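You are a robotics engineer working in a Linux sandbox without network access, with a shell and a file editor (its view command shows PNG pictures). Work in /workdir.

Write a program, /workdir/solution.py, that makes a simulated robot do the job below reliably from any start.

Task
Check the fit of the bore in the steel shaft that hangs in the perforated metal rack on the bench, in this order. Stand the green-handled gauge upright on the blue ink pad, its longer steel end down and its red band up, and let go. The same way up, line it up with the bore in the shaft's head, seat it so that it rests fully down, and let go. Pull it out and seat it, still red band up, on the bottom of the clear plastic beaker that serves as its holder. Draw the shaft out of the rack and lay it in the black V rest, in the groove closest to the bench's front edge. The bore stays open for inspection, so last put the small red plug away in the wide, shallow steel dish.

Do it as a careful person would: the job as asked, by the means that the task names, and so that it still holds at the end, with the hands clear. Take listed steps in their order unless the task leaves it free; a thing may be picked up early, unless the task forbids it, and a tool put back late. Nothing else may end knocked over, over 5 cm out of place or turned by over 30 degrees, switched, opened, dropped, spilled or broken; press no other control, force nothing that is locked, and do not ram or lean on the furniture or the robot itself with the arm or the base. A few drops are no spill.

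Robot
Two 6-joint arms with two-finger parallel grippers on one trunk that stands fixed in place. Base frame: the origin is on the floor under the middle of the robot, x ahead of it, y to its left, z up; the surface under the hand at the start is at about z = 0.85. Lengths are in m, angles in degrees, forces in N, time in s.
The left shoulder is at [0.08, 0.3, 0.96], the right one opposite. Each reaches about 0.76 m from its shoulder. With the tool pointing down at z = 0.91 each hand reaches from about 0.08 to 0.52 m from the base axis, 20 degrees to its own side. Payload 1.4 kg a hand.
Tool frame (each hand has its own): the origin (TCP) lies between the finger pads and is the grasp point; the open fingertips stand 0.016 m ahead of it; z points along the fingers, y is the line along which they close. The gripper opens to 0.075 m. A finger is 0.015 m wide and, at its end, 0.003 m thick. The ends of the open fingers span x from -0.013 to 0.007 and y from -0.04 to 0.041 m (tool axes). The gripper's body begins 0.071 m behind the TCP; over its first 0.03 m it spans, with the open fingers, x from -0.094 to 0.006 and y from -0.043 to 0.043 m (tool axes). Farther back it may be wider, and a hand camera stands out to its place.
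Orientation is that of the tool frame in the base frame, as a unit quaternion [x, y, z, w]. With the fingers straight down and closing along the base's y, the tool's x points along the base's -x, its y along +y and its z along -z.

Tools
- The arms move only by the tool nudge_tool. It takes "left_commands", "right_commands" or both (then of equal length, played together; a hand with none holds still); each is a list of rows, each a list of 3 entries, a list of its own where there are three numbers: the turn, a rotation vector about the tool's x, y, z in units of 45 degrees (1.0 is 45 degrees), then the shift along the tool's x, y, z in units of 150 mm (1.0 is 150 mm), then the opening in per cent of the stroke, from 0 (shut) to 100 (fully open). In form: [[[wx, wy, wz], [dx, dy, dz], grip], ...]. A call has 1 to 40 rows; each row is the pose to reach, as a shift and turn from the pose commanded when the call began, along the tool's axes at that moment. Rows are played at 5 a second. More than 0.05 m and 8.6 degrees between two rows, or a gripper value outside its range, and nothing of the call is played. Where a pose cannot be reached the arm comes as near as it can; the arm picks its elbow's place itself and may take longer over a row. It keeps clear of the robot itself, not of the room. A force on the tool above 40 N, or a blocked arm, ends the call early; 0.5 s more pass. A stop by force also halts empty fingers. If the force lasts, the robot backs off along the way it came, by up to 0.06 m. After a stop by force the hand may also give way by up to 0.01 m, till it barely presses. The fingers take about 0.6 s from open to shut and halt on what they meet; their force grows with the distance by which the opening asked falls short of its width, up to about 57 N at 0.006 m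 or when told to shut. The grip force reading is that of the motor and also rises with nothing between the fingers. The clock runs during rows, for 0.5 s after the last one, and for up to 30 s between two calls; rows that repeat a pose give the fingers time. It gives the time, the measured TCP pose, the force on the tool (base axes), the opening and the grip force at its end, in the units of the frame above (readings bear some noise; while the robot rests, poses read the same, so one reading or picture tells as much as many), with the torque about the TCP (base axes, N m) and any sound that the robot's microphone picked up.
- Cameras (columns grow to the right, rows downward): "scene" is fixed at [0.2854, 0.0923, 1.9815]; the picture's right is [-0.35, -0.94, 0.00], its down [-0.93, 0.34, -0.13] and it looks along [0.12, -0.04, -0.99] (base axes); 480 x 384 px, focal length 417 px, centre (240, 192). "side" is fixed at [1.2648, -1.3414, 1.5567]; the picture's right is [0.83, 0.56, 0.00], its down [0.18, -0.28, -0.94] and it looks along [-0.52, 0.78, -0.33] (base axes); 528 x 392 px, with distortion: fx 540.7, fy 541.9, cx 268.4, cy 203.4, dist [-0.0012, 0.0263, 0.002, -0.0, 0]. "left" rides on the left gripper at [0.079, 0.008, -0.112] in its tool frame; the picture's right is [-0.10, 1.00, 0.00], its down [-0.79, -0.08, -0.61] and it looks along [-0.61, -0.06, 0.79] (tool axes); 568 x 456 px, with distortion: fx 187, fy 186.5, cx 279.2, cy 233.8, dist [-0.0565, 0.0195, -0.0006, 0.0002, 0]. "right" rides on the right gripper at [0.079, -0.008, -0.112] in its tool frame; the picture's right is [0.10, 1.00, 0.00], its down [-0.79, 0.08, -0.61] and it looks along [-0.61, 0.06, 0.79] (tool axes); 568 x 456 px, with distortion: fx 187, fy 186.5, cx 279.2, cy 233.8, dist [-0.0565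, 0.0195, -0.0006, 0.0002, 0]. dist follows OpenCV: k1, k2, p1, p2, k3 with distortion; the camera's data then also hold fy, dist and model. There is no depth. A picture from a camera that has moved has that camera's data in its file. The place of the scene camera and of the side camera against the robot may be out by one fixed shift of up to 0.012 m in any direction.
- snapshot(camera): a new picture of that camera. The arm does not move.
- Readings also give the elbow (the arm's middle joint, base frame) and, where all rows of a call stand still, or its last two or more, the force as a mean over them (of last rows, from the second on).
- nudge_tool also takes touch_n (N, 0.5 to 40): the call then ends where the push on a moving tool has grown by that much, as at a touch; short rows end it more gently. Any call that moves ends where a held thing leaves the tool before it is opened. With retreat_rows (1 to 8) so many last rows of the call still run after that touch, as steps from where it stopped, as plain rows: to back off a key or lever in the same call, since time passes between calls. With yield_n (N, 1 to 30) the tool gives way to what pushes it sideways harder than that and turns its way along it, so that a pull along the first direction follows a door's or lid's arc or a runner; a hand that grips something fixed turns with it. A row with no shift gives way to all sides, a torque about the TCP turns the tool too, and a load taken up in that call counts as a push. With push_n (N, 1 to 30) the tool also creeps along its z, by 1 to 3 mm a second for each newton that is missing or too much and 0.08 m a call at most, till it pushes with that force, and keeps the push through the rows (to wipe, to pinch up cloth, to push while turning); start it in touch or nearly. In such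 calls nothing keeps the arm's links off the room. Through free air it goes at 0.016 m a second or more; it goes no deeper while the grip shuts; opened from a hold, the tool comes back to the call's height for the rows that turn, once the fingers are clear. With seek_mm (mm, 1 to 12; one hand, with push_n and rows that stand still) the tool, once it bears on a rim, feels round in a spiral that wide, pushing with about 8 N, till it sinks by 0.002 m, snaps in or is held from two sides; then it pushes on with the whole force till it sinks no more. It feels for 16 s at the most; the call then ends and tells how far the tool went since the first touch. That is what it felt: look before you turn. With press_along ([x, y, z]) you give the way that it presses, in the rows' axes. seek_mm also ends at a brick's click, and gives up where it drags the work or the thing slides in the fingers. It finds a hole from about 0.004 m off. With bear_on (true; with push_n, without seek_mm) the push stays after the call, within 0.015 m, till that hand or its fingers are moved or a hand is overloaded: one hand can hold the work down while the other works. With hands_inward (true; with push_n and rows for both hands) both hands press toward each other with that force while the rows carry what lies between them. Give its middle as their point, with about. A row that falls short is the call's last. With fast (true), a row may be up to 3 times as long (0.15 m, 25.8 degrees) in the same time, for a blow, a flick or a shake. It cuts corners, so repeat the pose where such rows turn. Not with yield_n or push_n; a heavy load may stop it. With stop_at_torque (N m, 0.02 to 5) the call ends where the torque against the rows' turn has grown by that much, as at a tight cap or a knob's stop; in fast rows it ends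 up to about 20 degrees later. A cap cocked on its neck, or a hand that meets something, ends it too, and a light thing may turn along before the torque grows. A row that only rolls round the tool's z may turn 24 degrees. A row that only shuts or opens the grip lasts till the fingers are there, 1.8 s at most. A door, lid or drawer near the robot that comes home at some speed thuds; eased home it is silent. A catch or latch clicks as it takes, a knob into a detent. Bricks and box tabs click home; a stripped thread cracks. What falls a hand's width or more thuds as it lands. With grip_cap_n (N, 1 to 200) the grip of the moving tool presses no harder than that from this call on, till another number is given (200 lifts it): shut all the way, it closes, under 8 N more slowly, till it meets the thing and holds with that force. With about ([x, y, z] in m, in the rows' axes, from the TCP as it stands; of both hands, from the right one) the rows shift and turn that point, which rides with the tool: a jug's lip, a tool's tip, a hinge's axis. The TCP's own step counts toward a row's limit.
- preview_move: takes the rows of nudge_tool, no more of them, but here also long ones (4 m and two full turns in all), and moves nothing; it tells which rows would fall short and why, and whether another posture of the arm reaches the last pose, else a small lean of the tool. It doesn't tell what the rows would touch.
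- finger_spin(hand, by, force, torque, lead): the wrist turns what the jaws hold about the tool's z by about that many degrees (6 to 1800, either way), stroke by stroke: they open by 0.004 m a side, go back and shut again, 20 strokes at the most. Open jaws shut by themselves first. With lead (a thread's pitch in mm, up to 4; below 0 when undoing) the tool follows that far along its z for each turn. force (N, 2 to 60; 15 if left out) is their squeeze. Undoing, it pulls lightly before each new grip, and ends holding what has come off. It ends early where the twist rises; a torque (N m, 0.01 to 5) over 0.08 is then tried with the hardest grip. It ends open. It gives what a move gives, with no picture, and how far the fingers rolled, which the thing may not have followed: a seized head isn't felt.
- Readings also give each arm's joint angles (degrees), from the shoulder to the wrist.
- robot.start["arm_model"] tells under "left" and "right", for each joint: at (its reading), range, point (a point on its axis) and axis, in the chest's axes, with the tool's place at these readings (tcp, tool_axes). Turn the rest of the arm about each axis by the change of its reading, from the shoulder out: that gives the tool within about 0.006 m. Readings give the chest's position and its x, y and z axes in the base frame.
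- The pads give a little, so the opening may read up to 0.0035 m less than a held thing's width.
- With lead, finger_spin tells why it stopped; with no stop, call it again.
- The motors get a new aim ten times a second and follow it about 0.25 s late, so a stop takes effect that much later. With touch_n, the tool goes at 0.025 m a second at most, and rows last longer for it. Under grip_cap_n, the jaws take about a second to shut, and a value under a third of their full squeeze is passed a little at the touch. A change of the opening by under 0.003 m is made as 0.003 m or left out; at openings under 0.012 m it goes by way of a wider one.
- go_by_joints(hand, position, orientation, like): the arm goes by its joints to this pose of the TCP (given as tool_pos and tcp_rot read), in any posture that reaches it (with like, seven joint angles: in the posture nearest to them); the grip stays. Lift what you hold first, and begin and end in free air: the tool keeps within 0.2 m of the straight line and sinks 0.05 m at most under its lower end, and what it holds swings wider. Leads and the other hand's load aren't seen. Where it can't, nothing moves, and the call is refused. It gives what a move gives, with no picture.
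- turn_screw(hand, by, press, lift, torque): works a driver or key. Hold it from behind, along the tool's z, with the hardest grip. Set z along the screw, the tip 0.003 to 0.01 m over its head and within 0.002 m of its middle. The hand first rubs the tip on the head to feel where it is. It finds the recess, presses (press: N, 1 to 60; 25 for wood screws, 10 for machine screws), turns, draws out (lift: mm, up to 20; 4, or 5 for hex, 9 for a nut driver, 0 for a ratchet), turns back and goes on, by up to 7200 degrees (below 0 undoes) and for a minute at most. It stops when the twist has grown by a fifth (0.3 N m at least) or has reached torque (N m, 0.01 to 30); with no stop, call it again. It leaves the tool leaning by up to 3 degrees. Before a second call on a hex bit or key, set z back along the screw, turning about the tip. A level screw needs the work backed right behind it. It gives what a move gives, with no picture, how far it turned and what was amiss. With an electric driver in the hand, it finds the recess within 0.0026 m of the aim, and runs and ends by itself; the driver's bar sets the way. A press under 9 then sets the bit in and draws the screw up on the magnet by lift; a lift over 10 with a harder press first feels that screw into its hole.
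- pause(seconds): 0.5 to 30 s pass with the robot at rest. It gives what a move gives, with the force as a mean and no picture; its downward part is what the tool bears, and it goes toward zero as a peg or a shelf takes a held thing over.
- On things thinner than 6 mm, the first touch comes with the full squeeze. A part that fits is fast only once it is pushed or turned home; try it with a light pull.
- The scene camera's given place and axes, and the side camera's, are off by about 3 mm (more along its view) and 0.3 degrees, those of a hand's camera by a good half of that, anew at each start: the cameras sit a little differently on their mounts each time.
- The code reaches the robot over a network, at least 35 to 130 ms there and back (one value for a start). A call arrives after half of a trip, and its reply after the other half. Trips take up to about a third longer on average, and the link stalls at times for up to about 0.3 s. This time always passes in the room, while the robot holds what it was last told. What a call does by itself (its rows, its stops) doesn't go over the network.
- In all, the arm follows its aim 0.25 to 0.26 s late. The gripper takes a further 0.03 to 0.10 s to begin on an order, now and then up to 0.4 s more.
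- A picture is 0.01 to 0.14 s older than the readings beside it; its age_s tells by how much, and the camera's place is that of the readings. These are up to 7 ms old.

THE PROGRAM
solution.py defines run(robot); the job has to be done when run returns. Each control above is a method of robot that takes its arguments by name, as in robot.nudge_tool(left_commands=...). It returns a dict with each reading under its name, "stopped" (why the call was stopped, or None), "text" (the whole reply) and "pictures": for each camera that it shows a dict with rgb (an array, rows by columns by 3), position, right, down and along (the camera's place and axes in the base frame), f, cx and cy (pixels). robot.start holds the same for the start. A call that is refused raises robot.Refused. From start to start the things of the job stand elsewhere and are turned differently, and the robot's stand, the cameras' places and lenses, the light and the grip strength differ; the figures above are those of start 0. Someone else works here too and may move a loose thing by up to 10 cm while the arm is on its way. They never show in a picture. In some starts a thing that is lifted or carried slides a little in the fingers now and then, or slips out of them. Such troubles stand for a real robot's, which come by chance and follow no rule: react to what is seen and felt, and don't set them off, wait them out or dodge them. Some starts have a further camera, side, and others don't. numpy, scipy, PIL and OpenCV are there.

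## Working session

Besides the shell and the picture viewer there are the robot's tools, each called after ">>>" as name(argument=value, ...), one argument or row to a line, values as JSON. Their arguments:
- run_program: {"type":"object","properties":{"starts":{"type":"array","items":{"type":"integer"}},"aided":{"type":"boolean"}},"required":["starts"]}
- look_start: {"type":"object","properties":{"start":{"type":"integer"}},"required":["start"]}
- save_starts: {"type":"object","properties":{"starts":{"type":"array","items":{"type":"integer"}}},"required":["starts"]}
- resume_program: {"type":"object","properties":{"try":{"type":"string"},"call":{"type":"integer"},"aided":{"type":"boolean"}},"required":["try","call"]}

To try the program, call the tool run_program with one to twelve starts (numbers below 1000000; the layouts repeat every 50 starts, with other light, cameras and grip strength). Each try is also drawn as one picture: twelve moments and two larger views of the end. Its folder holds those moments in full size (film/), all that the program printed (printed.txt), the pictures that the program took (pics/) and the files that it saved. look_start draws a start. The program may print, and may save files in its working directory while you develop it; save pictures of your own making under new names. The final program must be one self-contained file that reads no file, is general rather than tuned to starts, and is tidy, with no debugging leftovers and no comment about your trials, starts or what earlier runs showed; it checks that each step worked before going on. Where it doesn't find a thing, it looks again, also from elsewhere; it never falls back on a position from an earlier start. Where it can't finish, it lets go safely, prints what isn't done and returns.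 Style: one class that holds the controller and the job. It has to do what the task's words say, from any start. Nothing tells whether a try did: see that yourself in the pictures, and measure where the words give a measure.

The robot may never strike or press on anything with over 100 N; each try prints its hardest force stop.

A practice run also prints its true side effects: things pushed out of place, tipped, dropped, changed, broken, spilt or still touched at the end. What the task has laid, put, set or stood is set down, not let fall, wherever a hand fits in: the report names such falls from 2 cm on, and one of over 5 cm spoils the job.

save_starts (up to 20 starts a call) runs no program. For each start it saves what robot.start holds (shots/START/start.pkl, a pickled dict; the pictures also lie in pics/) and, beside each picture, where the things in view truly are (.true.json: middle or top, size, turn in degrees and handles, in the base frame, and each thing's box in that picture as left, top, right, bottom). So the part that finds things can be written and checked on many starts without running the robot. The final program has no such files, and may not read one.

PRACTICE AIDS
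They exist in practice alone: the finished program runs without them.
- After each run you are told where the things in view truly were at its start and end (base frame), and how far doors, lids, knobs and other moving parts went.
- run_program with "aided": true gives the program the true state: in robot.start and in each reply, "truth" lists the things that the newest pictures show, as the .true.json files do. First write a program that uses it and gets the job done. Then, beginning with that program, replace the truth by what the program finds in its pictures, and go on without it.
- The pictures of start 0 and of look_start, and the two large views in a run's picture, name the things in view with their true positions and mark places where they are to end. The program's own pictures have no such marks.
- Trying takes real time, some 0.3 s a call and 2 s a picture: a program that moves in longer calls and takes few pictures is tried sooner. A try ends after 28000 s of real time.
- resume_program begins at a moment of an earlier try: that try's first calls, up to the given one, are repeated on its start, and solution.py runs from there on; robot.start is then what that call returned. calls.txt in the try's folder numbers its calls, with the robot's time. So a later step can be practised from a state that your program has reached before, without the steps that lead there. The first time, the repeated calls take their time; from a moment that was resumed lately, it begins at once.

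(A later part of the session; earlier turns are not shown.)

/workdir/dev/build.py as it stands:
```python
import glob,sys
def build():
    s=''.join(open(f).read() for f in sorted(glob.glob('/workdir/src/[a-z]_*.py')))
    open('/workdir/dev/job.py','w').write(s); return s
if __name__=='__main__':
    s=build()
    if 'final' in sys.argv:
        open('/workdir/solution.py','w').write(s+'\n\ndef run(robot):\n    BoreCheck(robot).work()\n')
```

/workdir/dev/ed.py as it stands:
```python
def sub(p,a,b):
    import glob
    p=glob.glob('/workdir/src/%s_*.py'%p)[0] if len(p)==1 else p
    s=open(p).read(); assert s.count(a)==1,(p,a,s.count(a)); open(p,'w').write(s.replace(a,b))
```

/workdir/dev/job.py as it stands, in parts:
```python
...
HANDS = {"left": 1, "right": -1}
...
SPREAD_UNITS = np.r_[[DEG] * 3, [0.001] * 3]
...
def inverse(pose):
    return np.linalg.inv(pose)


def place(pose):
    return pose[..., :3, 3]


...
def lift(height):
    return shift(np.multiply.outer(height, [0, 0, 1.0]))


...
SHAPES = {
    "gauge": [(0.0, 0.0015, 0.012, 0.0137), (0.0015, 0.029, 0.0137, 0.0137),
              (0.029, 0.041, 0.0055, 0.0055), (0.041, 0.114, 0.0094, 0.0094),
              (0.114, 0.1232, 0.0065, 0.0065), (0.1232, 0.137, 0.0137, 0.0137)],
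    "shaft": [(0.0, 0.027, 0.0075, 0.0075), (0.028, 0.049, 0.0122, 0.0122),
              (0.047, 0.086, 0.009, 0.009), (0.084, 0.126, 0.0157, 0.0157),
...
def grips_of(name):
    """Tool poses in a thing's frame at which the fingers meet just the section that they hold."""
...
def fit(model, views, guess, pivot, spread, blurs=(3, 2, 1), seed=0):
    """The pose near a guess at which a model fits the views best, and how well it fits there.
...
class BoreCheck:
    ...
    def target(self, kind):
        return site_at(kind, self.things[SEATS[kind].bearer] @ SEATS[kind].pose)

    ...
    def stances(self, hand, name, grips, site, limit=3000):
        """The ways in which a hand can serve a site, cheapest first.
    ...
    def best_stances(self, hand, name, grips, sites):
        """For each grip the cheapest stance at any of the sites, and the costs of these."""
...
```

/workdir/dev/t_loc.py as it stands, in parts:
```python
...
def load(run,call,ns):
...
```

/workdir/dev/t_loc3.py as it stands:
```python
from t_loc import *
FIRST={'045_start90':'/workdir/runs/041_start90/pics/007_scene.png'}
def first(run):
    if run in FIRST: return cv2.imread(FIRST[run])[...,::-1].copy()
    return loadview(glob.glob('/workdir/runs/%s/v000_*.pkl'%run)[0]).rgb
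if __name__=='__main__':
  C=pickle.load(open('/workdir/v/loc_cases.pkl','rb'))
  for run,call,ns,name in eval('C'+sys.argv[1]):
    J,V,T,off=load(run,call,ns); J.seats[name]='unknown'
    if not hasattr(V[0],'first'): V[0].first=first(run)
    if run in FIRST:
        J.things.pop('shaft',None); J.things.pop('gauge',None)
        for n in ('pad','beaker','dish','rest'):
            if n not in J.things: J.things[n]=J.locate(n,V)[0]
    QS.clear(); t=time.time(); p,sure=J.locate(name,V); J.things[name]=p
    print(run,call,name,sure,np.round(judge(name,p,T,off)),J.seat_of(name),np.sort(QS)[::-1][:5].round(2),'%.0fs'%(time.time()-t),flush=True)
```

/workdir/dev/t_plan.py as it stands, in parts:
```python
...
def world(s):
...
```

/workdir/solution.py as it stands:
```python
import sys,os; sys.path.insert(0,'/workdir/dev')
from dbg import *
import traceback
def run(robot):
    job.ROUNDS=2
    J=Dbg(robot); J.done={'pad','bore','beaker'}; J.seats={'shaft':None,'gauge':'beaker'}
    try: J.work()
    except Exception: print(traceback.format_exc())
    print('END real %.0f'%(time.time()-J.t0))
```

```bash
cd /workdir; cat src/g_job.py
```

```text
    # Handling things.

    def spun(self, stance):
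        """The present grip, spun about the thing's axis to face as the stance does."""
        grip = self.arms[stance.hand].load.grip
        spin = np.arctan2(*stance.hold[1::-1, 1]) - np.arctan2(*grip[1::-1, 1])
        return turn("z", spin) @ grip

    def measure_load(self, hand, views):
        """Finds how the thing really sits in the fingers, where it may have slid or turned.

        The hand's own camera hardly shows a turn about the line along which the fingers close,
        so in doubt the other hand looks along that line.
        """
        load, tool, other = self.arms[hand].load, self.tool(hand), OTHER[hand]
        name, abreast = load.name, other in [view.camera for view in views]
        slid = self.track(name, views, LEANED if abreast else SLID, tool)
        turned = self.track(name, views, TURNED, tool, 1.12 * slid)
        if not abreast and (turned or load.shaken or not slid):
            guess = self.things[name]
            side = self.watch(other, place(middle_of(name, guess)), (15, 25, 40), tool[:3, 1])
            self.park(other)
            self.things[name] = guess
            turned = self.track(name, side, TURNED, tool)
            slid = self.track(name, views, SLID, tool)
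        if not (slid or turned):
            raise Setback(f"the {name} isn't seen in the {hand} hand")
        load.grip, load.width = inverse(self.things[name]) @ tool, self.gap(hand)
        load.shaken = False

    def slide(self, hand, way):
        """Takes a load out of its seat (way 1) or into it (-1), and tells how far short it ends.

        Each stride starts from where the tool has got to.  Where the load sticks, the push grows
        by some newtons; in a snug fit it is also rocked about its foot, wider and wider, and goes
        on at the lean that has set it free.
        """
        arm = self.arms[hand]
        poses, snug = arm.way_out.poses[::way], arm.way_out.kind == "bore"
        poses = np.vstack([between(first, last, 40) for first, last in zip(poses, poses[1:])])
        marks = way * poses[:, 2, 3]
        done = farthest = way * self.tool(hand)[2, 3]
        foot = shift(place(inverse(arm.load.grip)))
        closing = np.array([0, 1, 0, 0, 0, 0])
        across = np.r_[np.cross(closing[:3], arm.load.grip[2, :3]), 0, 0, 0]
        lean, stuck, push = np.zeros(6), 0, 1.0 * snug
        while marks[-1] - done > 0.003 and stuck < (44 if snug else 5 + 2 * way):
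            rock = snug * 0.18 * DEG * (stuck % 22) * (np.cos(stuck) * closing
                                                       + 0.6 * np.sin(stuck) * across)
            stride = min(np.searchsorted(marks, done + (0.004 if snug else 0.02)), len(poses) - 1)
            goal = poses[stride] @ foot @ twist(lean + rock) @ inverse(foot)
            arm.aim = self.read_joints(hand)
            self.move({hand: [self.joints_for(hand, goal)]},
                      {hand: WEIGHTS[arm.load.name][0] + way * push}, hops=True)
            done = way * self.tool(hand)[2, 3]
            if done > farthest + 0.002:
                lean, stuck, push = lean + rock, 0, max(0.6 * push, snug)
            else:
                stuck, push = stuck + 1, min(push + (0.3 if snug else 0.9), 5.5)
            farthest = max(farthest, done)
        return marks[-1] - done

    def enter_bore(self, hand, grip):
        """Dips the gauge's end aslant into the bore, draws it against the wall and rights it."""
        arm, mouth = self.arms[hand], self.things["shaft"] @ lift(BORE_MOUTH[1][0])
        bearing = np.arctan2(*(place(arm.foot) - place(mouth))[1::-1])
        toward = shift(place(mouth)) @ turn("z", bearing)
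        upright = inverse(toward) @ mouth @ grip
        corners = [toward @ shift([x, 0, z]) @ turn("y", lean * DEG) @ upright
                   for x, z, lean in BORE_ENTRY]
        self.glide(hand, corners[0])
        self.settle(hand, 0.001, 0.003)
        for first, last in zip(corners, corners[1:]):
            self.move({hand: self.joints_for(hand, between(first, last, 7))},
                      {hand: WEIGHTS["gauge"][0] - 1.2 * (last is not corners[1])})

    def let_go(self, hand, gap):
        """Opens the fingers and draws them back."""
        arm = self.arms[hand]
        arm.load = arm.way_out = None
        self.open_to(hand, min(gap, STROKE))
        back = self.pose_at(hand, arm.aim) @ lift(-BACK_OFF * np.linspace(1, 0, 5))
        self.glide(hand, back[np.argmax(slack(self.joints_for(hand, back)) > 0)], 0.06)

    def grasp(self, name, stance):
        """Goes to a thing, looks at it again from there, and shuts the fingers on it."""
        hand, arm, kind = stance.hand, self.arms[stance.hand], stance.site.kind
        before, arm.opening = self.things[name], stance.gap
        spin = np.arctan2(*(inverse(before) @ stance.site.path[0])[1::-1, 0])
        hold = turn("z", spin) @ stance.hold
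        self.travel(hand, before @ hold @ lift(-BACK_OFF))
        self.settle(hand)
        lying = abs(before[2, 2]) < 0.5
        spread = {"air": (1, 1, 0, 6, 6, 5), "beaker": (3, 3, 0, 5, 5, 1)}.get(
            kind, (0, 0, 4 * lying, 5, 5, 1))
        views = []
        for way in [(-0.02, 0.0)] + [(0.0,)] * (kind == "air"):
            views.append(self.look(hand))
            if not self.track(name, views, spread):
                raise Setback(f"the {name} isn't where it was")
            self.glide(hand, self.things[name] @ hold @ lift(way), 0.04)
            self.settle(hand, 0.002, 0.003, 2)
        self.open_to(hand, 0.0)
        if abs(self.gap(hand) - stance.width) > 0.006:
            raise Setback(f"the fingers missed the {name}")
        pose = inverse(self.tool(hand)) @ self.things[name]
        pose[1, 3] = 0
        arm.load = Record(name=name, grip=inverse(pose), width=stance.width, lean=stance.lean,
                          source=stance.site, shaken=False)
        arm.centre = pose @ lift(WEIGHTS[name][1])

    def take(self, name, stance):
        """Takes a thing up where it rests, and notes its way out."""
        hand, arm = stance.hand, self.arms[stance.hand]
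        self.park(OTHER[hand])
        self.seats[name] = "unknown"
        self.grasp(name, stance)
        path = stance.site.path
        arm.way_out = Record(poses=path @ inverse(path[0]) @ self.tool(hand), kind=stance.site.kind)
        self.bear({hand: WEIGHTS[name][0]})

    def draw_out(self, hand):
        """Lifts a load out of its seat; one that sticks is let down again."""
        arm = self.arms[hand]
        name = arm.load.name
        if self.slide(hand, 1) > 0.008:
            self.slide(hand, -1)
            self.bear({hand: 0.0})
            self.let_go(hand, self.gap(hand) + 0.03)
            raise Setback(f"the {name} doesn't come free")
        arm.way_out = None
        self.bear({hand: WEIGHTS[name][0]}, 2)

    def hand_over(self, name, giving, taking):
        """Passes a thing from one hand to the other."""
        giver, taker = giving.hand, taking.hand
        self.travel(giver, giving.site.path[0] @ self.spun(giving))
        self.settle(giver)
        self.things[name] = self.tool(giver) @ inverse(self.arms[giver].load.grip)
        self.grasp(name, taking)
        self.arms[taker].load.source = self.arms[giver].load.source
        shares = np.linspace(0, WEIGHTS[name][0], 19)
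        bearable = self.strain(taker, self.arms[taker].aim, shares) < self.arms[taker].strain_limit
        self.bear({giver: 0.0, taker: shares[bearable].max(initial=0)})
        self.let_go(giver, giving.gap)
        self.park(giver)
        self.bear({taker: WEIGHTS[name][0]}, 2)

    def bore_views(self, hand, point):
        """Two pictures of a point over the shaft from different sides, each fixed on the shaft."""
        views = [self.look(hand)]
        for _ in range(2):
            across = np.cross(place(views[-1].pose) - point, [0, 0, 1])
            views += self.watch(OTHER[hand], point, (15, 25), across)
        self.park(OTHER[hand])
        views = [view for view in views if self.anchor(view, "shaft")]
        if len(views) < 2:
            raise Setback("the shaft's head isn't seen")
        return views[-2:]

    def line_up(self, name, stance):
        """Brings a held thing over its seat, and in line with it by what the pictures show."""
        hand, kind, bearer = stance.hand, stance.site.kind, stance.site.bearer
        self.park(OTHER[hand])
        above = lift(np.array([0.02, 0.01, 0.0])) @ stance.site.path[-1] @ self.spun(stance)
        self.travel(hand, above[np.argmax(slack(self.joints_for(hand, above)) > 0)])
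        for _ in range(3):
            self.settle(hand)
            if kind == "bore":
                views = self.bore_views(hand, place(stance.site.path[-1]))
            else:
                views = [self.look(hand), self.look("scene")]
            if bearer not in (None, "shaft"):
                self.confirm(bearer, views, (0, 0, 2 * (kind == "pad"), 4, 4, 0))
                stance.site = self.target(kind)
            self.measure_load(hand, views)
            top, pose = stance.site.path[-1], self.things[name]
            self.glide(hand, lift(0.004) @ top @ self.spun(stance))
            if (length((place(pose) - place(top))[:2]) < 0.008
                    and axis_of(pose) @ axis_of(top) > np.cos(4 * DEG)):
                break
        self.settle(hand, 0.001, 0.006)

    def set_down(self, name, stance):
        """Lowers a thing till its seat bears it, lets go, and looks whether it rests there."""
        hand, arm, kind = stance.hand, self.arms[stance.hand], stance.site.kind
        arm.way_out = Record(poses=stance.site.path @ self.spun(stance), kind=kind)
        if kind == "bore":
            self.enter_bore(hand, self.spun(stance))
        self.slide(hand, -1)
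        self.bear({hand: -1.0})
        if self.tool(hand)[2, 3] > arm.way_out.poses[0, 2, 3] + 0.011:
            raise Setback(f"the {name} doesn't go down")
        self.bear({hand: 0.0})
        self.things[name], self.seats[name] = stance.site.path[0], kind
        self.done |= {kind} & {step[1] for step in self.steps_left()[:1]}
        self.let_go(hand, stance.gap)
        views = [self.look(hand), self.look("scene")]
        self.confirm(name, views, (0, 0, 0, 4, 4, 3))
        if self.seat_of(name) != kind:
            raise Setback(f"the {name} doesn't rest in its place")
        self.things[name][2, 3] = stance.site.path[0][2, 3]

    def make_room(self, site):
        """Draws the beaker a little aside by the gauge in it, where it bars the shaft's way."""
        spot = self.spot_for_beaker(site)
        gauge, way = self.things["gauge"], spot - place(self.things["beaker"])
        if length(way) < 0.01:
            return
        path = shift([place(gauge), spot + 0.012 * way / length(way), spot])
        path[:, 2, 3] = gauge[2, 3] + np.array([0, 0.003, 0.003])
        way_aside = Record(kind="beaker", spare=SEATS["beaker"].spare, cost=0.0, path=path)
        grips = grips_of("gauge")
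        found = [self.best_stances(hand, "gauge", grips, [way_aside]) for hand in HANDS]
        totals = np.array([grips.cost + costs for _, costs in found])
        if np.isinf(totals.min()):
            raise Setback("no grip serves to draw the beaker aside")
        side, number = np.unravel_index(totals.argmin(), totals.shape)
        stance = found[side][0][number]
        stance.site = site_at("beaker", gauge)
        self.done.discard("beaker")
        self.take("gauge", stance)
        self.glide(stance.hand, path[1:] @ self.spun(stance), 0.02)
        self.things["beaker"] = shift(spot)
        self.confirm("beaker", [self.look(stance.hand), self.look("scene")], (0, 0, 0, 4, 4, 0))
        stance.site = self.target("beaker")
        self.set_down("gauge", stance)

    def advance(self, name, stances):
        """Does the next part of a plan."""
        if not stances:
            raise Setback(f"no grip serves to move the {name}")
        if not self.holder(name):
            self.take(name, stances[0])
            self.draw_out(stances[0].hand)
        elif len(stances) == 4:
            self.hand_over(name, *stances[1:3])
        else:
            self.line_up(name, stances[1])
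            self.set_down(name, stances[1])

    def bring(self, name, kind):
        """Brings a thing to a seat; where no grip serves both ends, it is put down on the way."""
        for thing in name, SEATS[kind].bearer:
            if thing in self.unseen:
                raise Setback(f"the {thing} isn't seen")
        if kind == "rest" and not self.holder(name) and self.least_cost(
                name, self.target(kind)) > CRAMPED_COST:
            self.make_room(self.target(kind))
        for _ in range(7):
            cost, stances = self.plan(name, [self.target(kind)])
            detour = DETOUR_COST + self.least_cost(name, self.target(kind))
            if cost > detour:
                further, aside = self.plan_aside(name)
                stances = aside if further + detour < cost else stances
            self.advance(name, stances)
            if self.seats[name] == kind:
                return
        raise Setback(f"the {name} doesn't get to its place")

    # The job.

    def recover(self):
        """Takes stock of what the hands hold, and gets both out of the cameras' way."""
        for hand in sorted(HANDS, key=lambda hand: self.arms[hand].weight):
            arm, other = self.arms[hand], self.arms[OTHER[hand]]
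            if other.load and self.gap(OTHER[hand]) > EMPTY_GAP:
                arm.load = None
            elif arm.load and self.gap(hand) < EMPTY_GAP:
                self.things[arm.load.name], arm.load = arm.load.source.path[0], None
        for hand, arm in self.arms.items():
            arm.weight = min(WEIGHTS[arm.load.name][0], arm.weight) if arm.load else 0.0
            self.adopt_pose(hand)
        for hand, arm in self.arms.items():
            room = self.clearance(hand, arm.aim, self.gap(hand), self.obstacles(), other="laden")
            if not arm.load and (room < 0.02 or arm.opening == 0):
                self.let_go(hand, max(self.gap(hand) + 0.02, arm.opening))
        for hand in sorted(HANDS, key=lambda hand: bool(self.arms[hand].load)):
            arm = self.arms[hand]
            if not arm.load:
                self.park(hand)
                continue
            arm.load.shaken = True
            self.bear({hand: WEIGHTS[arm.load.name][0]}, 3)
            if arm.way_out is not None:
                self.draw_out(hand)
            stance = self.cheapest(hand, self.air_sites(
                arm.load.name, np.multiply(WAITING_POINTS, [1, HANDS[hand], 1])))
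            if stance:
                self.travel(hand, stance.site.path[0] @ self.spun(stance))

    def steps_left(self):
        return [step for step in STEPS if step[1] not in self.done]

    def work(self):
        """Does the steps in their order, and looks the bench over before, after and in trouble."""
        for attempt in range(ROUNDS):
            try:
                if attempt == 0:
                    self.wake()
                self.recover()
                self.survey()
                if not self.steps_left() and not self.unseen & set(HOLDS):
                    print("All steps are done.")
                    return
                for name, kind, _ in self.steps_left():
                    self.bring(name, kind)
            except self.troubles as trouble:
                print(f"Setback: {trouble}.")
                self.setbacks += 1
        self.give_up()

    def lower(self, hand):
        """Sets a load down on a free spot of the bench just as it is held, and lets go."""
        arm = self.arms[hand]
        centres, radii = self.balls(hand, arm.aim, self.gap(hand), arm.load)
        x, y, yaw = combinations(*FREE_SPOTS, np.arange(0, 360, 20) * DEG)
        pose = self.pose_at(hand, arm.aim)
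        pose[:3, 3] = 0, 0, pose[2, 3] - (centres[:, 2] - radii).min()
        poses = resting(self.edge + x + 0.03, y, yaw, pose)
        poses = poses[slack(self.joints_for(hand, [poses, lift(0.04) @ poses])).min(0) > 0]
        pose = poses[self.clearance(hand, self.joints_for(hand, poses), STROKE,
                                    self.obstacles()[1:], arm.load).argmax()]
        self.travel(hand, lift(0.04) @ pose)
        self.glide(hand, pose)
        self.bear({hand: 0.0})
        self.things[arm.load.name] = pose @ inverse(arm.load.grip)
        self.let_go(hand, STROKE)

    def give_up(self):
        """Sets down what the hands hold, clears the bench and tells what isn't done."""
        for attempt in range(4):
            try:
                self.recover()
                for name in filter(self.holder, HOLDS):
                    while self.holder(name) and attempt < 2:
                        self.advance(name, self.plan_aside(name)[1])
                    if self.holder(name):
                        self.lower(self.holder(name))
                    self.recover()
                break
            except self.troubles as trouble:
                print(f"Setback: {trouble}.")
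        for _, _, words in self.steps_left():
            print(f"Not done: {words}.")
        for name in self.unseen & set(HOLDS):
            print(f"Not seen at the end: the {name}.")
```

```bash
cd /workdir; cat src/f_plan.py; sed -n 1,60p dev/t_plan.py; cat dev/sum_plan.py
```

```text
    # Choosing grips.

    def stances(self, hand, name, grips, site, limit=3000):
        """The ways in which a hand can serve a site, cheapest first.

        Each is a grip's number, that grip spun about the thing's axis, and a cost.
        """
        number, spin = combinations(np.flatnonzero(np.isfinite(grips.cost)),
                                    np.arange(0, 360, GRIP_STEPS[name][1]) * DEG)
        holds = turn("z", spin) @ grips.poses[number]
        poses = np.concatenate([[site.path[0] @ holds @ lift(-BACK_OFF)],
                                site.path[:, None] @ holds])
        joints = self.joints_for(hand, poses)
        spare = slack(joints).min(0)
        swing = np.abs(np.diff(joints, axis=0)).max((0, 2))
        lever = length((place(poses[1]) - place(site.path[0] @ lift(WEIGHTS[name][1])))[:, :2])
        way = length((joints[-1] - self.arms[hand].aim)[:, 3:]) * grips.held[number]
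        cost = (site.cost + (8 * DEG / np.maximum(spare - 1.5 * DEG, 0.2 * spare)) ** 2
                + (swing / (30 * DEG)) ** 2 + (poses[1, :, 2, 1] / 0.5) ** 2 + (lever / 0.048) ** 4
                + 0.3 * (joints[1, :, 4] / (60 * DEG)) ** 2 + 0.4 * (way / (90 * DEG)) ** 2)
        if site.kind == "bore":
            cost += np.maximum(grips.lean[number] / (30 * DEG) - 1, 0)
        solids = self.obstacles(ignore=[name])
        chosen = np.flatnonzero((spare > 0) & (swing < 45 * DEG))
        tips = carry(poses[1, chosen], np.array([(-0.003, 0, 0.012), (-0.044, 0, -0.1)]))
        chosen = chosen[distance_to(solids, tips).min(1) > 0.001]
        chosen = chosen[np.argsort((cost + grips.cost[number])[chosen])[:limit]]
        joints = joints[:, chosen]
        gap = np.minimum(grips.width[number[chosen]] + site.spare, STROKE)
        room = np.minimum(
            self.clearance(hand, joints[[0, 1, -1]], gap, solids, other=False).min(0),
            self.clearance(hand, joints[1], gap, solids_of(name, site.path[0]), other=False)
            + grips.held[number[chosen]])
        tightness = 1 / np.maximum(room, 1e-4)
        cost = cost[chosen] + (0.012 * tightness) ** 2 + (0.007 * tightness) ** 4
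        order = np.argsort(cost)
        order = order[room[order] > 0.0005]
        return Record(number=number[chosen][order], holds=holds[chosen][order], cost=cost[order],
                      joints=joints[:, order], gap=gap[order])

    def best_stances(self, hand, name, grips, sites):
        """For each grip the cheapest stance at any of the sites, and the costs of these."""
        best, costs = {}, np.full(len(grips.cost), np.inf)
        for site in sites:
            found = self.stances(hand, name, grips, site)
            for number, first in zip(*np.unique(found.number, return_index=True)):
                if found.cost[first] < costs[number]:
                    costs[number] = found.cost[first]
                    best[number] = stance_of(hand, site, grips, found, first)
        return best, costs

    def present_grip(self, hand):
        """A list of grips that holds just the one which a hand has."""
        load = self.arms[hand].load
        return Record(poses=load.grip[None], width=np.array([load.width]), cost=np.zeros(1),
                      height=load.grip[2, 3:], lean=np.array([load.lean]), held=np.ones(1, bool))

    def cheapest(self, hand, sites):
        """The best stance in which a hand can bring its load to any of the sites, if any."""
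        name = self.arms[hand].load.name
        return self.best_stances(hand, name, self.present_grip(hand), sites)[0].get(0)

    def least_cost(self, name, site):
        """What it costs to serve a site with the best grip of either hand."""
        return min(self.stances(hand, name, grips_of(name), site).cost.min(initial=np.inf)
                   for hand in HANDS)

    def holder(self, name):
        return next((hand for hand, arm in self.arms.items()
                     if arm.load and arm.load.name == name), None)

    def sources(self, hand, name):
        """The sites that stand for the place where a thing rests now."""
        if self.seats[name] == "rack":
            return rack_sites(self.things[name], place(self.arms[hand].foot))
        return [site_at(self.seats[name], self.things[name])]

    def air_sites(self, name, points):
        """Places over the bench where a thing can be held upright, clear of everything."""
        poses = shift(np.add(points, [self.edge, 0, -SHAPES[name][-1][1] / 2]))
        centres = carry(poses, balls_of(name, np.eye(4))[:, :3])
        room = distance_to(self.obstacles(ignore=[name]), centres).min(1)
        return [Record(kind="air", bearer=None, spare=0.04, path=pose[None],
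                       cost=(0.07 / (pose[0, 3] - self.edge)) ** 2) for pose in poses[room > 0.045]]

    def plan(self, name, targets):
        """A cost and the stances that bring a thing to a target; four, if it changes hands.

        After setbacks, chance has a growing say in the grips, so that a failure isn't repeated.
        """
        grips, holder = grips_of(name), self.holder(name)
        grips.cost += 0.6 * self.setbacks * self.random.random(len(grips.cost))
        if holder:
            grips = Record(**{key: np.concatenate([values, vars(grips)[key]])
                              for key, values in vars(self.present_grip(holder)).items()})
            takes = {hand: ({0: None}, np.where(grips.held & (hand == holder), 0, np.inf))
                     for hand in HANDS}
        else:
            takes = {hand: self.best_stances(hand, name, grips, self.sources(hand, name))
                     for hand in HANDS}
        puts = {hand: self.best_stances(hand, name, grips, targets) for hand in HANDS}
        plans = []
        for hand in HANDS:
            total = grips.cost + takes[hand][1] + puts[hand][1]
            if np.isfinite(total.min()):
                number = total.argmin()
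                plans.append((total.min(), [takes[hand][0][number], puts[hand][0][number]]))
        for hand in HANDS if name != "plug" else ():
            costs = [grips.cost + takes[hand][1], grips.cost + puts[OTHER[hand]][1]]
            bound = min([cost for cost, _ in plans], default=np.inf) - HANDOVER_COST
            for cost, numbers, stances in self.handovers(hand, name, grips, costs, bound):
                plans.append((cost + HANDOVER_COST, [takes[hand][0][numbers[0]], *stances,
                                                     puts[OTHER[hand]][0][numbers[1]]]))
        return min(plans, key=lambda plan: plan[0], default=(np.inf, None))

    def spot_for_beaker(self, site):
        """Where, close to its own place, the beaker leaves the best way to the shaft's site."""
        before, angles = dict(self.things), np.arange(0, 360, 30) * DEG
        here = place(before["beaker"])
        if self.beaker_home is None:
            self.beaker_home = here
        spots = self.beaker_home + carry(turn("z", angles), np.array([(BEAKER_SHIFT, 0, 0)]))[:, 0]
        room = distance_to(self.obstacles(ignore=["beaker", "gauge"])[1:], spots + [0, 0, 0.01])
        spots, costs = [here, *spots[(room > 0.042) & (spots[:, 0] > self.edge + 0.05)]], []
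        for spot in spots:
            self.things.update({name: shift(spot - here) @ before[name]
                                for name in ("beaker", "gauge")})
            costs.append(self.least_cost("shaft", site) * (0.5 if spot is here else 1))
        self.things = before
        return spots[np.argmin(costs)]

    def plan_aside(self, name):
        """The same for a free spot of the bench, or for the pad that the thing came from."""
        holder, solids = self.holder(name), self.obstacles(ignore=[name])[1:]
        source = self.arms[holder].load.source if holder else None
        plans = []
        for extra, posture in (0, POSTURES[name][-1]), (3, POSTURES[name][0]):
            x, y, yaw = combinations(*FREE_SPOTS, np.arange(1 if posture[2, 2] > 0.5 else 4))
            x += self.edge
            poses = resting(x, y, yaw * 90 * DEG, posture)
            points = carry(poses, balls_of(name, np.eye(4))[:, :3])
            room = np.minimum(distance_to(solids, points), points[..., 0] - self.edge).min(1)
            cost = extra + (np.hypot(x - 0.4, y) / 0.4) ** 2 + (0.05 / np.maximum(room, 0.01)) ** 2
            sites = [site_at("bench", poses[k], cost[k]) for k in np.argsort(cost)
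                     if room[k] > 0.04][:80:10]
            plans.append(self.plan(name, sites + [source] * bool(source and source.kind == "pad")))
        return min(plans, key=lambda plan: plan[0])

    def handovers(self, giver, name, grips, costs, bound):
        """Ways to pass a thing to the other hand, given what each grip costs either hand."""
        hands = giver, OTHER[giver]
        if costs[0].min() + costs[1].min() >= bound:
            return
        for site in self.air_sites(name, HANDOVER_POINTS):
            sides = [self.stances(hand, name, Record(**{**vars(grips), "cost": cost}), site, 1000)
                     for hand, cost in zip(hands, costs)]
            first, second = combinations(*(np.arange(len(side.cost)) for side in sides))
            numbers = sides[0].number[first], sides[1].number[second]
            spacing = np.abs(grips.height[numbers[0]] - grips.height[numbers[1]])
            total = (sides[0].cost[first] + sides[1].cost[second] + costs[0][numbers[0]]
                     + costs[1][numbers[1]] + (0.04 / (spacing + 1e-3)) ** 4)
            order = np.argsort(total)[:4000]
            for pairs in np.array_split(order[total[order] < bound], 10):
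                (ours, sizes), (theirs, _) = (
                    self.balls(hand, side.joints[1, index[pairs]], side.gap[index[pairs]])
                    for hand, side, index in zip(hands, sides, (first, second)))
                room = (apart(ours, theirs, sizes) - sizes).min(-1)
                if (room > 0.012).any():
                    rated = np.where(room > 0.012, total[pairs] + (0.02 / room) ** 2, np.inf)
                    pair, bound = pairs[rated.argmin()], rated.min()
                    yield bound, [number[pair] for number in numbers], [
                        stance_of(hand, site, grips, side, index[pair])
                        for hand, side, index in zip(hands, sides, (first, second))]
                    break
from show import *
from cam import start
TN2={k:v for k,v in TN.items() if k!='shaft'}
def GY(t): return (t['yaw']+90)*DEG
def world(s):
    d,T=start(s)
    class R: start=d; Refused=KeyError
    J=BoreCheck(R); b=T['bore']['c']
    grid=np.c_[tuple(combinations(range(4),range(6)))]*HOLE_PITCH; J.holes=np.c_[grid-grid[2]+b[:2],np.full(24,RACK_TOP)]; J.edge=J.holes[0,0]-BENCH_FRONT
    for n,k in TN2.items():
        if k in T:
            c=T[k]['c']; J.things[n]=resting(c[0],c[1],T[k]['yaw']*DEG*(n=='pad') if n!='gauge' else GY(T[k]),POSTURES['gauge'][0] if n=='gauge' else np.eye(4)); J.seats[n]='bench'
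        else: print('missing',s,n)
    J.things['shaft']=shift([b[0],b[1],0.858]); J.seats['shaft']='rack'; return J
def desc(J,st):
    p=st.site.path[0]@st.hold; P=np.concatenate([[p@lift(-BACK_OFF)],st.site.path@st.hold]); q=J.joints_for(st.hand,P); pitch=np.arcsin(-p[2,2])
    name=J.now; room=J.clearance(st.hand,q[[0,1,-1]],st.gap,J.obstacles([name]),other=False).min()
    return '%s:%-6s g%3.0f l%4.0f p%3.0f s%2.0f r%2.0f'%(st.hand[0],st.site.kind,1e3*st.hold[2,3],st.lean/DEG,pitch/DEG,slack(q).min()/DEG,room*1e3)
if __name__=='__main__':
  for s in eval(sys.argv[1]):
    J=world(s); th=J.things
    for name,kind,_ in STEPS:
        J.now=name; tg=J.target(kind); c,P=J.plan(name,[tg]); det=DETOUR_COST+J.least_cost(name,tg)
        if c>det:
            t=time.time(); f,A=J.plan_aside(name); print('#  relay? %.1f+%.1f vs %.1f'%(f,det,c),A and ' | '.join(desc(J,x) for x in A),A and mm(place(A[-1].site.path[0])),'%.1fs'%(time.time()-t))
            if f+det<c: th[name]=A[-1].site.path[0]; J.seats[name]='bench'; c,P=J.plan(name,[tg])
        print('%2d'%s,name[0],'c%.1f'%c,' | '.join(desc(J,x) for x in P) if P else kind+' NONE',flush=True)
        th[name]=tg.path[0]; J.seats[name]=kind
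import re,numpy as np
A=[l for f in('/tmp/p1.txt','/tmp/p2.txt') for l in open(f)]
print(''.join(l for l in A if l[0]=='#'))
L=[l for l in A if l[0]!='#']
for k in range(5):
    R=L[k::5]; c=np.array([float(l.split()[2][1:]) for l in R]); print(k,'air',sum('air' in l for l in R),np.percentile(c[np.isfinite(c)],[0,50,90,100]))
    for i in np.argsort(-c)[:4]: print('    ',re.sub(' +',' ',R[i].rstrip()))
```

```bash
cd /workdir/dev; export OMP_NUM_THREADS=1; nproc; time ( (python t_plan.py 'range(0,25)' > /tmp/p1.txt 2>&1 &  python t_plan.py 'range(25,50)' > /tmp/p2.txt 2>&1; wait) ); python sum_plan.py | cut -c1-220; grep -n "CRAMPED_COST\|DETOUR_COST\|HANDOVER_COST" ../src/a_geometry.py ../src/d_motion.py ../src/b_things.py
```

```text
1
#  relay? 3.5+14.4 vs 32.4 r:bench  g 19 l  42 p 42 s10 r14 | r:bench  g 19 l  42 p 42 s50 r15 [540.   0. 850.] 29.6s
#  relay? 22.7+14.4 vs inf r:bench  g 23 l  38 p 38 s 5 r 5 | r:bench  g 23 l  38 p 38 s44 r 9 [540.  60. 850.] 34.4s

0 air 3 [ 4.    4.2   5.16 11.9 ]
     16 g c11.9 l:bench g 62 l 150 p 60 s52 r 8 | l:air g 62 l 150 p 30 s 8 r60 | r:air g128 l 30 p 30 s35 r41 | r:pad g128 l 30 p 30 s28 r102
     19 g c9.7 l:bench g 61 l 160 p 70 s36 r12 | l:air g 61 l 160 p 20 s13 r40 | r:air g128 l 40 p 40 s43 r44 | r:pad g128 l 40 p 40 s31 r84
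     39 g c9.5 l:bench g 61 l 160 p 70 s36 r12 | l:air g 61 l 160 p 20 s13 r40 | r:air g128 l 40 p 40 s43 r44 | r:pad g128 l 40 p 40 s44 r69
     11 g c6.2 r:bench g107 l 150 p 60 s52 r 8 | r:pad g107 l 150 p 30 s21 r70
1 air 17 [1.9  3.4  7.92 8.2 ]
     47 g c8.2 r:pad g126 l 30 p 30 s36 r76 | r:air g126 l 30 p 30 s34 r74 | l:air g 51 l -10 p-10 s22 r32 | l:bore g 51 l -10 p-10 s10 r20
     14 g c8.1 r:pad g128 l 40 p 40 s55 r105 | r:air g128 l 40 p 40 s26 r74 | l:air g 67 l 0 p -0 s40 r42 | l:bore g 67 l 0 p -0 s26 r33
     38 g c8.1 r:pad g126 l 30 p 30 s37 r54 | r:air g126 l 30 p 30 s34 r74 | l:air g 51 l -10 p-10 s22 r51 | l:bore g 51 l -10 p-10 s10 r20
     26 g c8.1 r:pad g128 l 40 p 40 s57 r70 | r:air g128 l 40 p 40 s26 r73 | l:air g 67 l 0 p -0 s40 r46 | l:bore g 67 l 0 p -0 s26 r33
2 air 4 [1.7  2.35 5.13 8.1 ]
     47 g c8.1 l:bore g 51 l -10 p-10 s10 r20 | l:air g 51 l -10 p-10 s22 r32 | r:air g126 l 30 p 30 s34 r74 | r:beaker g126 l 30 p 30 s44 r29
     38 g c8.1 l:bore g 51 l -10 p-10 s10 r20 | l:air g 51 l -10 p-10 s22 r51 | r:air g126 l 30 p 30 s34 r74 | r:beaker g126 l 30 p 30 s40 r29
     12 g c7.1 l:bore g 66 l -10 p-10 s18 r27 | l:air g 66 l -10 p-10 s22 r36 | r:air g126 l 30 p 30 s46 r82 | r:beaker g126 l 30 p 30 s46 r29
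     15 g c7.1 l:bore g 66 l -10 p-10 s18 r27 | l:air g 66 l -10 p-10 s21 r42 | r:air g128 l 40 p 40 s27 r72 | r:beaker g128 l 40 p 40 s40 r33
3 air 49 [ 8.9   9.3  10.76 13.8 ]
     28 s cinf rest NONE
     47 s c13.8 l:rack g161 l 0 p -0 s 8 r21 | l:air g161 l 0 p -0 s53 r67 | r:air g 93 l 0 p -0 s15 r20 | r:rest g 93 l 0 p 45 s16 r14
     38 s c13.6 l:rack g161 l 0 p -0 s 8 r21 | l:air g161 l 0 p -0 s47 r94 | r:air g100 l -10 p-10 s28 r28 | r:rest g100 l -10 p 44 s18 r12
     43 s c12.8 l:rack g161 l 0 p -0 s38 r21 | l:air g161 l 0 p -0 s28 r78 | r:air g 98 l 140 p 40 s10 r51 | r:rest g 98 l 140 p 37 s20 r11
4 air 0 [1.5  1.7  2.31 7.5 ]
     17 p c7.5 l:bench g 19 l 42 p 42 s43 r 6 | l:dish g 19 l 42 p 42 s41 r17
     42 p c7.5 l:bench g 16 l 42 p 42 s33 r 6 | l:dish g 16 l 42 p 42 s22 r16
     49 p c7.2 r:bench g 21 l 38 p 38 s11 r 7 | r:dish g 21 l 38 p 38 s15 r15
     44 p c2.8 r:bench g 19 l 42 p 42 s51 r12 | r:dish g 19 l 42 p 42 s19 r15
../src/a_geometry.py:51:HANDOVER_COST, DETOUR_COST = 2.5, 14.0
../src/a_geometry.py:54:CRAMPED_COST, BEAKER_SHIFT = 10.0, 0.036
real	8m36.601s
user	15m22.287s
sys	0m23.536s
```

```bash
cd /workdir/dev; cat /tmp/p1.txt /tmp/p2.txt | grep ' s c' | sed 's/  */ /g' | sort -t c -k2 -n -r | awk '{print}' | sed 's/^ //' | sort -k3.2 -n -r | head -14 | cut -c1-170; cat > /tmp/short.py <<'E'
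from t_plan import *
for s in (40,28,47,38,43):
    J=world(s); th=J.things
    th['gauge']=J.target('beaker').path[0]; J.seats['gauge']='beaker'
    tg=J.target('rest'); g=grips_of('shaft')
    for hand in HANDS:
        st=J.stances(hand,'shaft',g,tg)
        if len(st.cost):
            tot=st.cost+g.cost[st.number]; k=tot.argmin()
            print(s,hand,'least %.1f'%st.cost.min(),'with grip %.1f'%tot.min(),'gripcost %.2f'%g.cost[st.number[k]],'short',mm(place(inverse(g.poses[st.number[k]])@lift(g.height[st.number[k]]))).round())
E
PYTHONPATH=. OMP_NUM_THREADS=1 python /tmp/short.py
```

```text
9 s c9.2 l:rack g160 l 10 p 10 s39 r28 | l:air g160 l 10 p 10 s59 r58 | r:air g100 l -10 p-10 s25 r43 | r:rest g100 l -10 p 59 s29 r16
8 s c9.8 l:rack g160 l 10 p 10 s28 r28 | l:air g160 l 10 p 10 s40 r69 | r:air g 93 l 0 p -0 s37 r54 | r:rest g 93 l 0 p 67 s13 r20
7 s c9.2 l:rack g160 l 10 p 10 s39 r28 | l:air g160 l 10 p 10 s59 r58 | r:air g100 l -10 p-10 s25 r46 | r:rest g100 l -10 p 59 s29 r16
6 s c10.3 l:rack g160 l 10 p 10 s17 r28 | l:air g160 l 10 p 10 s48 r70 | r:air g100 l -10 p-10 s27 r52 | r:rest g100 l -10 p 59 s11 r14
5 s c9.8 l:rack g160 l 10 p 10 s28 r28 | l:air g160 l 10 p 10 s40 r69 | r:air g 93 l 0 p -0 s37 r56 | r:rest g 93 l 0 p 67 s13 r16
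49 s c9.2 l:rack g160 l 10 p 10 s39 r28 | l:air g160 l 10 p 10 s59 r58 | r:air g100 l -10 p-10 s25 r40 | r:rest g100 l -10 p 59 s29 r16
48 s c9.2 l:rack g160 l 20 p 20 s30 r33 | l:air g160 l 20 p 20 s51 r51 | r:air g100 l -10 p-10 s21 r20 | r:rest g100 l -10 p 59 s23 r16
47 s c13.8 l:rack g161 l 0 p -0 s 8 r21 | l:air g161 l 0 p -0 s53 r67 | r:air g 93 l 0 p -0 s15 r20 | r:rest g 93 l 0 p 45 s16 r14
46 s c11.8 l:rack g161 l 0 p -0 s33 r21 | l:air g161 l 0 p -0 s30 r71 | r:air g 96 l 140 p 40 s 8 r51 | r:rest g 96 l 140 p 45 s16 r10
45 s c9.2 l:rack g160 l 10 p 10 s39 r28 | l:air g160 l 10 p 10 s59 r58 | r:air g100 l -10 p-10 s25 r43 | r:rest g100 l -10 p 59 s29 r16
44 s c9.1 l:rack g161 l 0 p -0 s35 r21 | l:air g161 l 0 p -0 s41 r63 | r:air g 93 l 0 p -0 s29 r25 | r:rest g 93 l 0 p 67 s36 r20
43 s c12.8 l:rack g161 l 0 p -0 s38 r21 | l:air g161 l 0 p -0 s28 r78 | r:air g 98 l 140 p 40 s10 r51 | r:rest g 98 l 140 p 37 s20 r11
42 s c9.4 l:rack g160 l 10 p 10 s28 r28 | l:air g160 l 10 p 10 s31 r73 | r:air g 93 l -10 p-10 s21 r24 | r:rest g 93 l -10 p 59 s33 r14
41 s c9.2 l:rack g160 l 10 p 10 s29 r28 | l:air g160 l 10 p 10 s51 r67 | r:air g 93 l -10 p-10 s24 r34 | r:rest g 93 l -10 p 59 s33 r14Traceback (most recent call last):
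  File "/tmp/short.py", line 1, in <module>
    from t_plan import *
  File "/workdir/dev/t_plan.py", line 1, in <module>
    from show import *
  File "/workdir/dev/show.py", line 2, in <module>
    from dbg import *
  File "/workdir/dev/dbg.py", line 3, in <module>
    import job
  File "/workdir/dev/job.py", line 12, in <module>
    import cv2
ModuleNotFoundError: No module named 'cv2'
```

```bash
cd /workdir/dev; echo $PYTHONPATH; cp /tmp/short.py t_short.py; OMP_NUM_THREADS=1 python t_short.py;  cat /tmp/p1.txt /tmp/p2.txt | grep ' s c' | sed 's/  */ /g; s/^ //' | awk '{c=substr($3,2); if (c+0>10) print}' | cut -c1-170
```

```text
40 right least 2.2 with grip 3.0 gripcost 0.50 short [-3.  0.  0.]
47 right least 2.7 with grip 3.6 gripcost 0.30 short [-3.  0.  0.]
38 right least 2.7 with grip 3.6 gripcost 0.30 short [-3.  0.  0.]
43 right least 2.6 with grip 4.1 gripcost 0.70 short [-3.  0.  0.]
6 s c10.3 l:rack g160 l 10 p 10 s17 r28 | l:air g160 l 10 p 10 s48 r70 | r:air g100 l -10 p-10 s27 r52 | r:rest g100 l -10 p 59 s11 r14
12 s c10.1 l:rack g161 l 0 p -0 s19 r21 | l:air g161 l 0 p -0 s46 r74 | r:air g 93 l -10 p-10 s24 r46 | r:rest g 93 l -10 p 51 s25 r16
13 s c10.2 l:rack g161 l 0 p -0 s29 r21 | l:air g161 l 0 p -0 s30 r98 | r:air g 93 l -10 p-10 s24 r25 | r:rest g 93 l -10 p 51 s27 r16
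15 s c10.1 l:rack g161 l 0 p -0 s19 r21 | l:air g161 l 0 p -0 s46 r74 | r:air g 93 l -10 p-10 s24 r61 | r:rest g 93 l -10 p 51 s25 r16
25 s c10.2 l:rack g161 l 0 p -0 s29 r21 | l:air g161 l 0 p -0 s30 r98 | r:air g 93 l -10 p-10 s23 r23 | r:rest g 93 l -10 p 51 s27 r16
26 s c10.2 l:rack g160 l 10 p 10 s25 r28 | l:air g160 l 10 p 10 s33 r96 | r:air g 93 l -10 p-10 s24 r19 | r:rest g 93 l -10 p 51 s23 r16
34 s c10.5 l:rack g160 l 10 p 10 s26 r28 | l:air g160 l 10 p 10 s38 r70 | r:air g 93 l 0 p -0 s35 r49 | r:rest g 93 l 0 p 52 s26 r17
37 s c10.5 l:rack g160 l 10 p 10 s25 r28 | l:air g160 l 10 p 10 s24 r97 | r:air g100 l -10 p-10 s25 r21 | r:rest g100 l -10 p 51 s24 r16
38 s c13.6 l:rack g161 l 0 p -0 s 8 r21 | l:air g161 l 0 p -0 s47 r94 | r:air g100 l -10 p-10 s28 r28 | r:rest g100 l -10 p 44 s18 r12
40 s c12.5 l:rack g161 l 0 p -0 s29 r21 | l:air g161 l 0 p -0 s32 r52 | r:air g 99 l 150 p 30 s 8 r42 | r:rest g 99 l 150 p 43 s19 r14
43 s c12.8 l:rack g161 l 0 p -0 s38 r21 | l:air g161 l 0 p -0 s28 r78 | r:air g 98 l 140 p 40 s10 r51 | r:rest g 98 l 140 p 37 s20 r11
46 s c11.8 l:rack g161 l 0 p -0 s33 r21 | l:air g161 l 0 p -0 s30 r71 | r:air g 96 l 140 p 40 s 8 r51 | r:rest g 96 l 140 p 45 s16 r10
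47 s c13.8 l:rack g161 l 0 p -0 s 8 r21 | l:air g161 l 0 p -0 s53 r67 | r:air g 93 l 0 p -0 s15 r20 | r:rest g 93 l 0 p 45 s16 r14
```

```bash
cd /workdir/dev; export OMP_NUM_THREADS=1; cat ed.py; cat > e1.py <<'E'
from ed import sub
sub('e','''        For a thing that has been lost or missed, every guess is tried.
        """''','''        For a thing that has been lost or missed, every guess is tried.  One that lies may be
        propped up, so it is fitted again a few times, each from where the last fit has left it.
        """''')
sub('e','''                break
        return found, sure
''','''                break
        for seed in range(4) if best and not sure and abs(found[2, 2]) < 0.5 else ():
            pose, quality = fit(model, views, found, found @ lift(SHAPES[name][-1][1] / 2),
                                np.multiply((6, 6, 0, 5, 5, 12), SPREAD_UNITS), seed=1 + seed)
            if quality > best:
                best, found = quality, pose
        return found, sure
''')
sub('f','''        return min(self.stances(hand, name, grips_of(name), site).cost.min(initial=np.inf)
                   for hand in HANDS)
''','''        grips = grips_of(name)
        return min((grips.cost + self.best_stances(hand, name, grips, [site])[1]).min()
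                   for hand in HANDS)
''')
E
python e1.py; python build.py; python t_loc3.py '[-1:]'; python - <<'E'
import pickle
for c in pickle.load(open('/workdir/v/loc_cases.pkl','rb')): print(c[0],c[1],c[3])
E
```

```text
def sub(p,a,b):
    import glob
    p=glob.glob('/workdir/src/%s_*.py'%p)[0] if len(p)==1 else p
    s=open(p).read(); assert s.count(a)==1,(p,a,s.count(a)); open(p,'w').write(s.replace(a,b))
045_start90 49 shaft False [3. 3.] bench [0.26 0.25 0.23 0.21 0.19] 20s
031_start12 184 gauge
031_start12 207 gauge
031_start12 230 gauge
031_start5 43 gauge
032_start12 125 gauge
032_start12 152 gauge
032_start12 182 gauge
032_start12 212 gauge
032_start20 47 gauge
032_start20 88 gauge
032_start5 41 gauge
033_start1 48 gauge
033_start1 182 gauge
033_start15 36 gauge
033_start4 37 gauge
033_start4 73 gauge
036_start10 36 gauge
036_start10 79 gauge
036_start11 35 gauge
036_start16 39 gauge
036_start18 40 gauge
036_start19 47 gauge
036_start19 119 gauge
036_start19 154 gauge
036_start19 192 gauge
036_start19 225 gauge
036_start22 36 gauge
037_start15 37 gauge
037_start25 47 gauge
040_start28 42 gauge
040_start29 33 gauge
040_start36 33 gauge
040_start39 44 gauge
042_start97 38 gauge
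045_start90 6 gauge
045_start90 6 shaft
045_start90 49 gauge
045_start90 49 shaft
```

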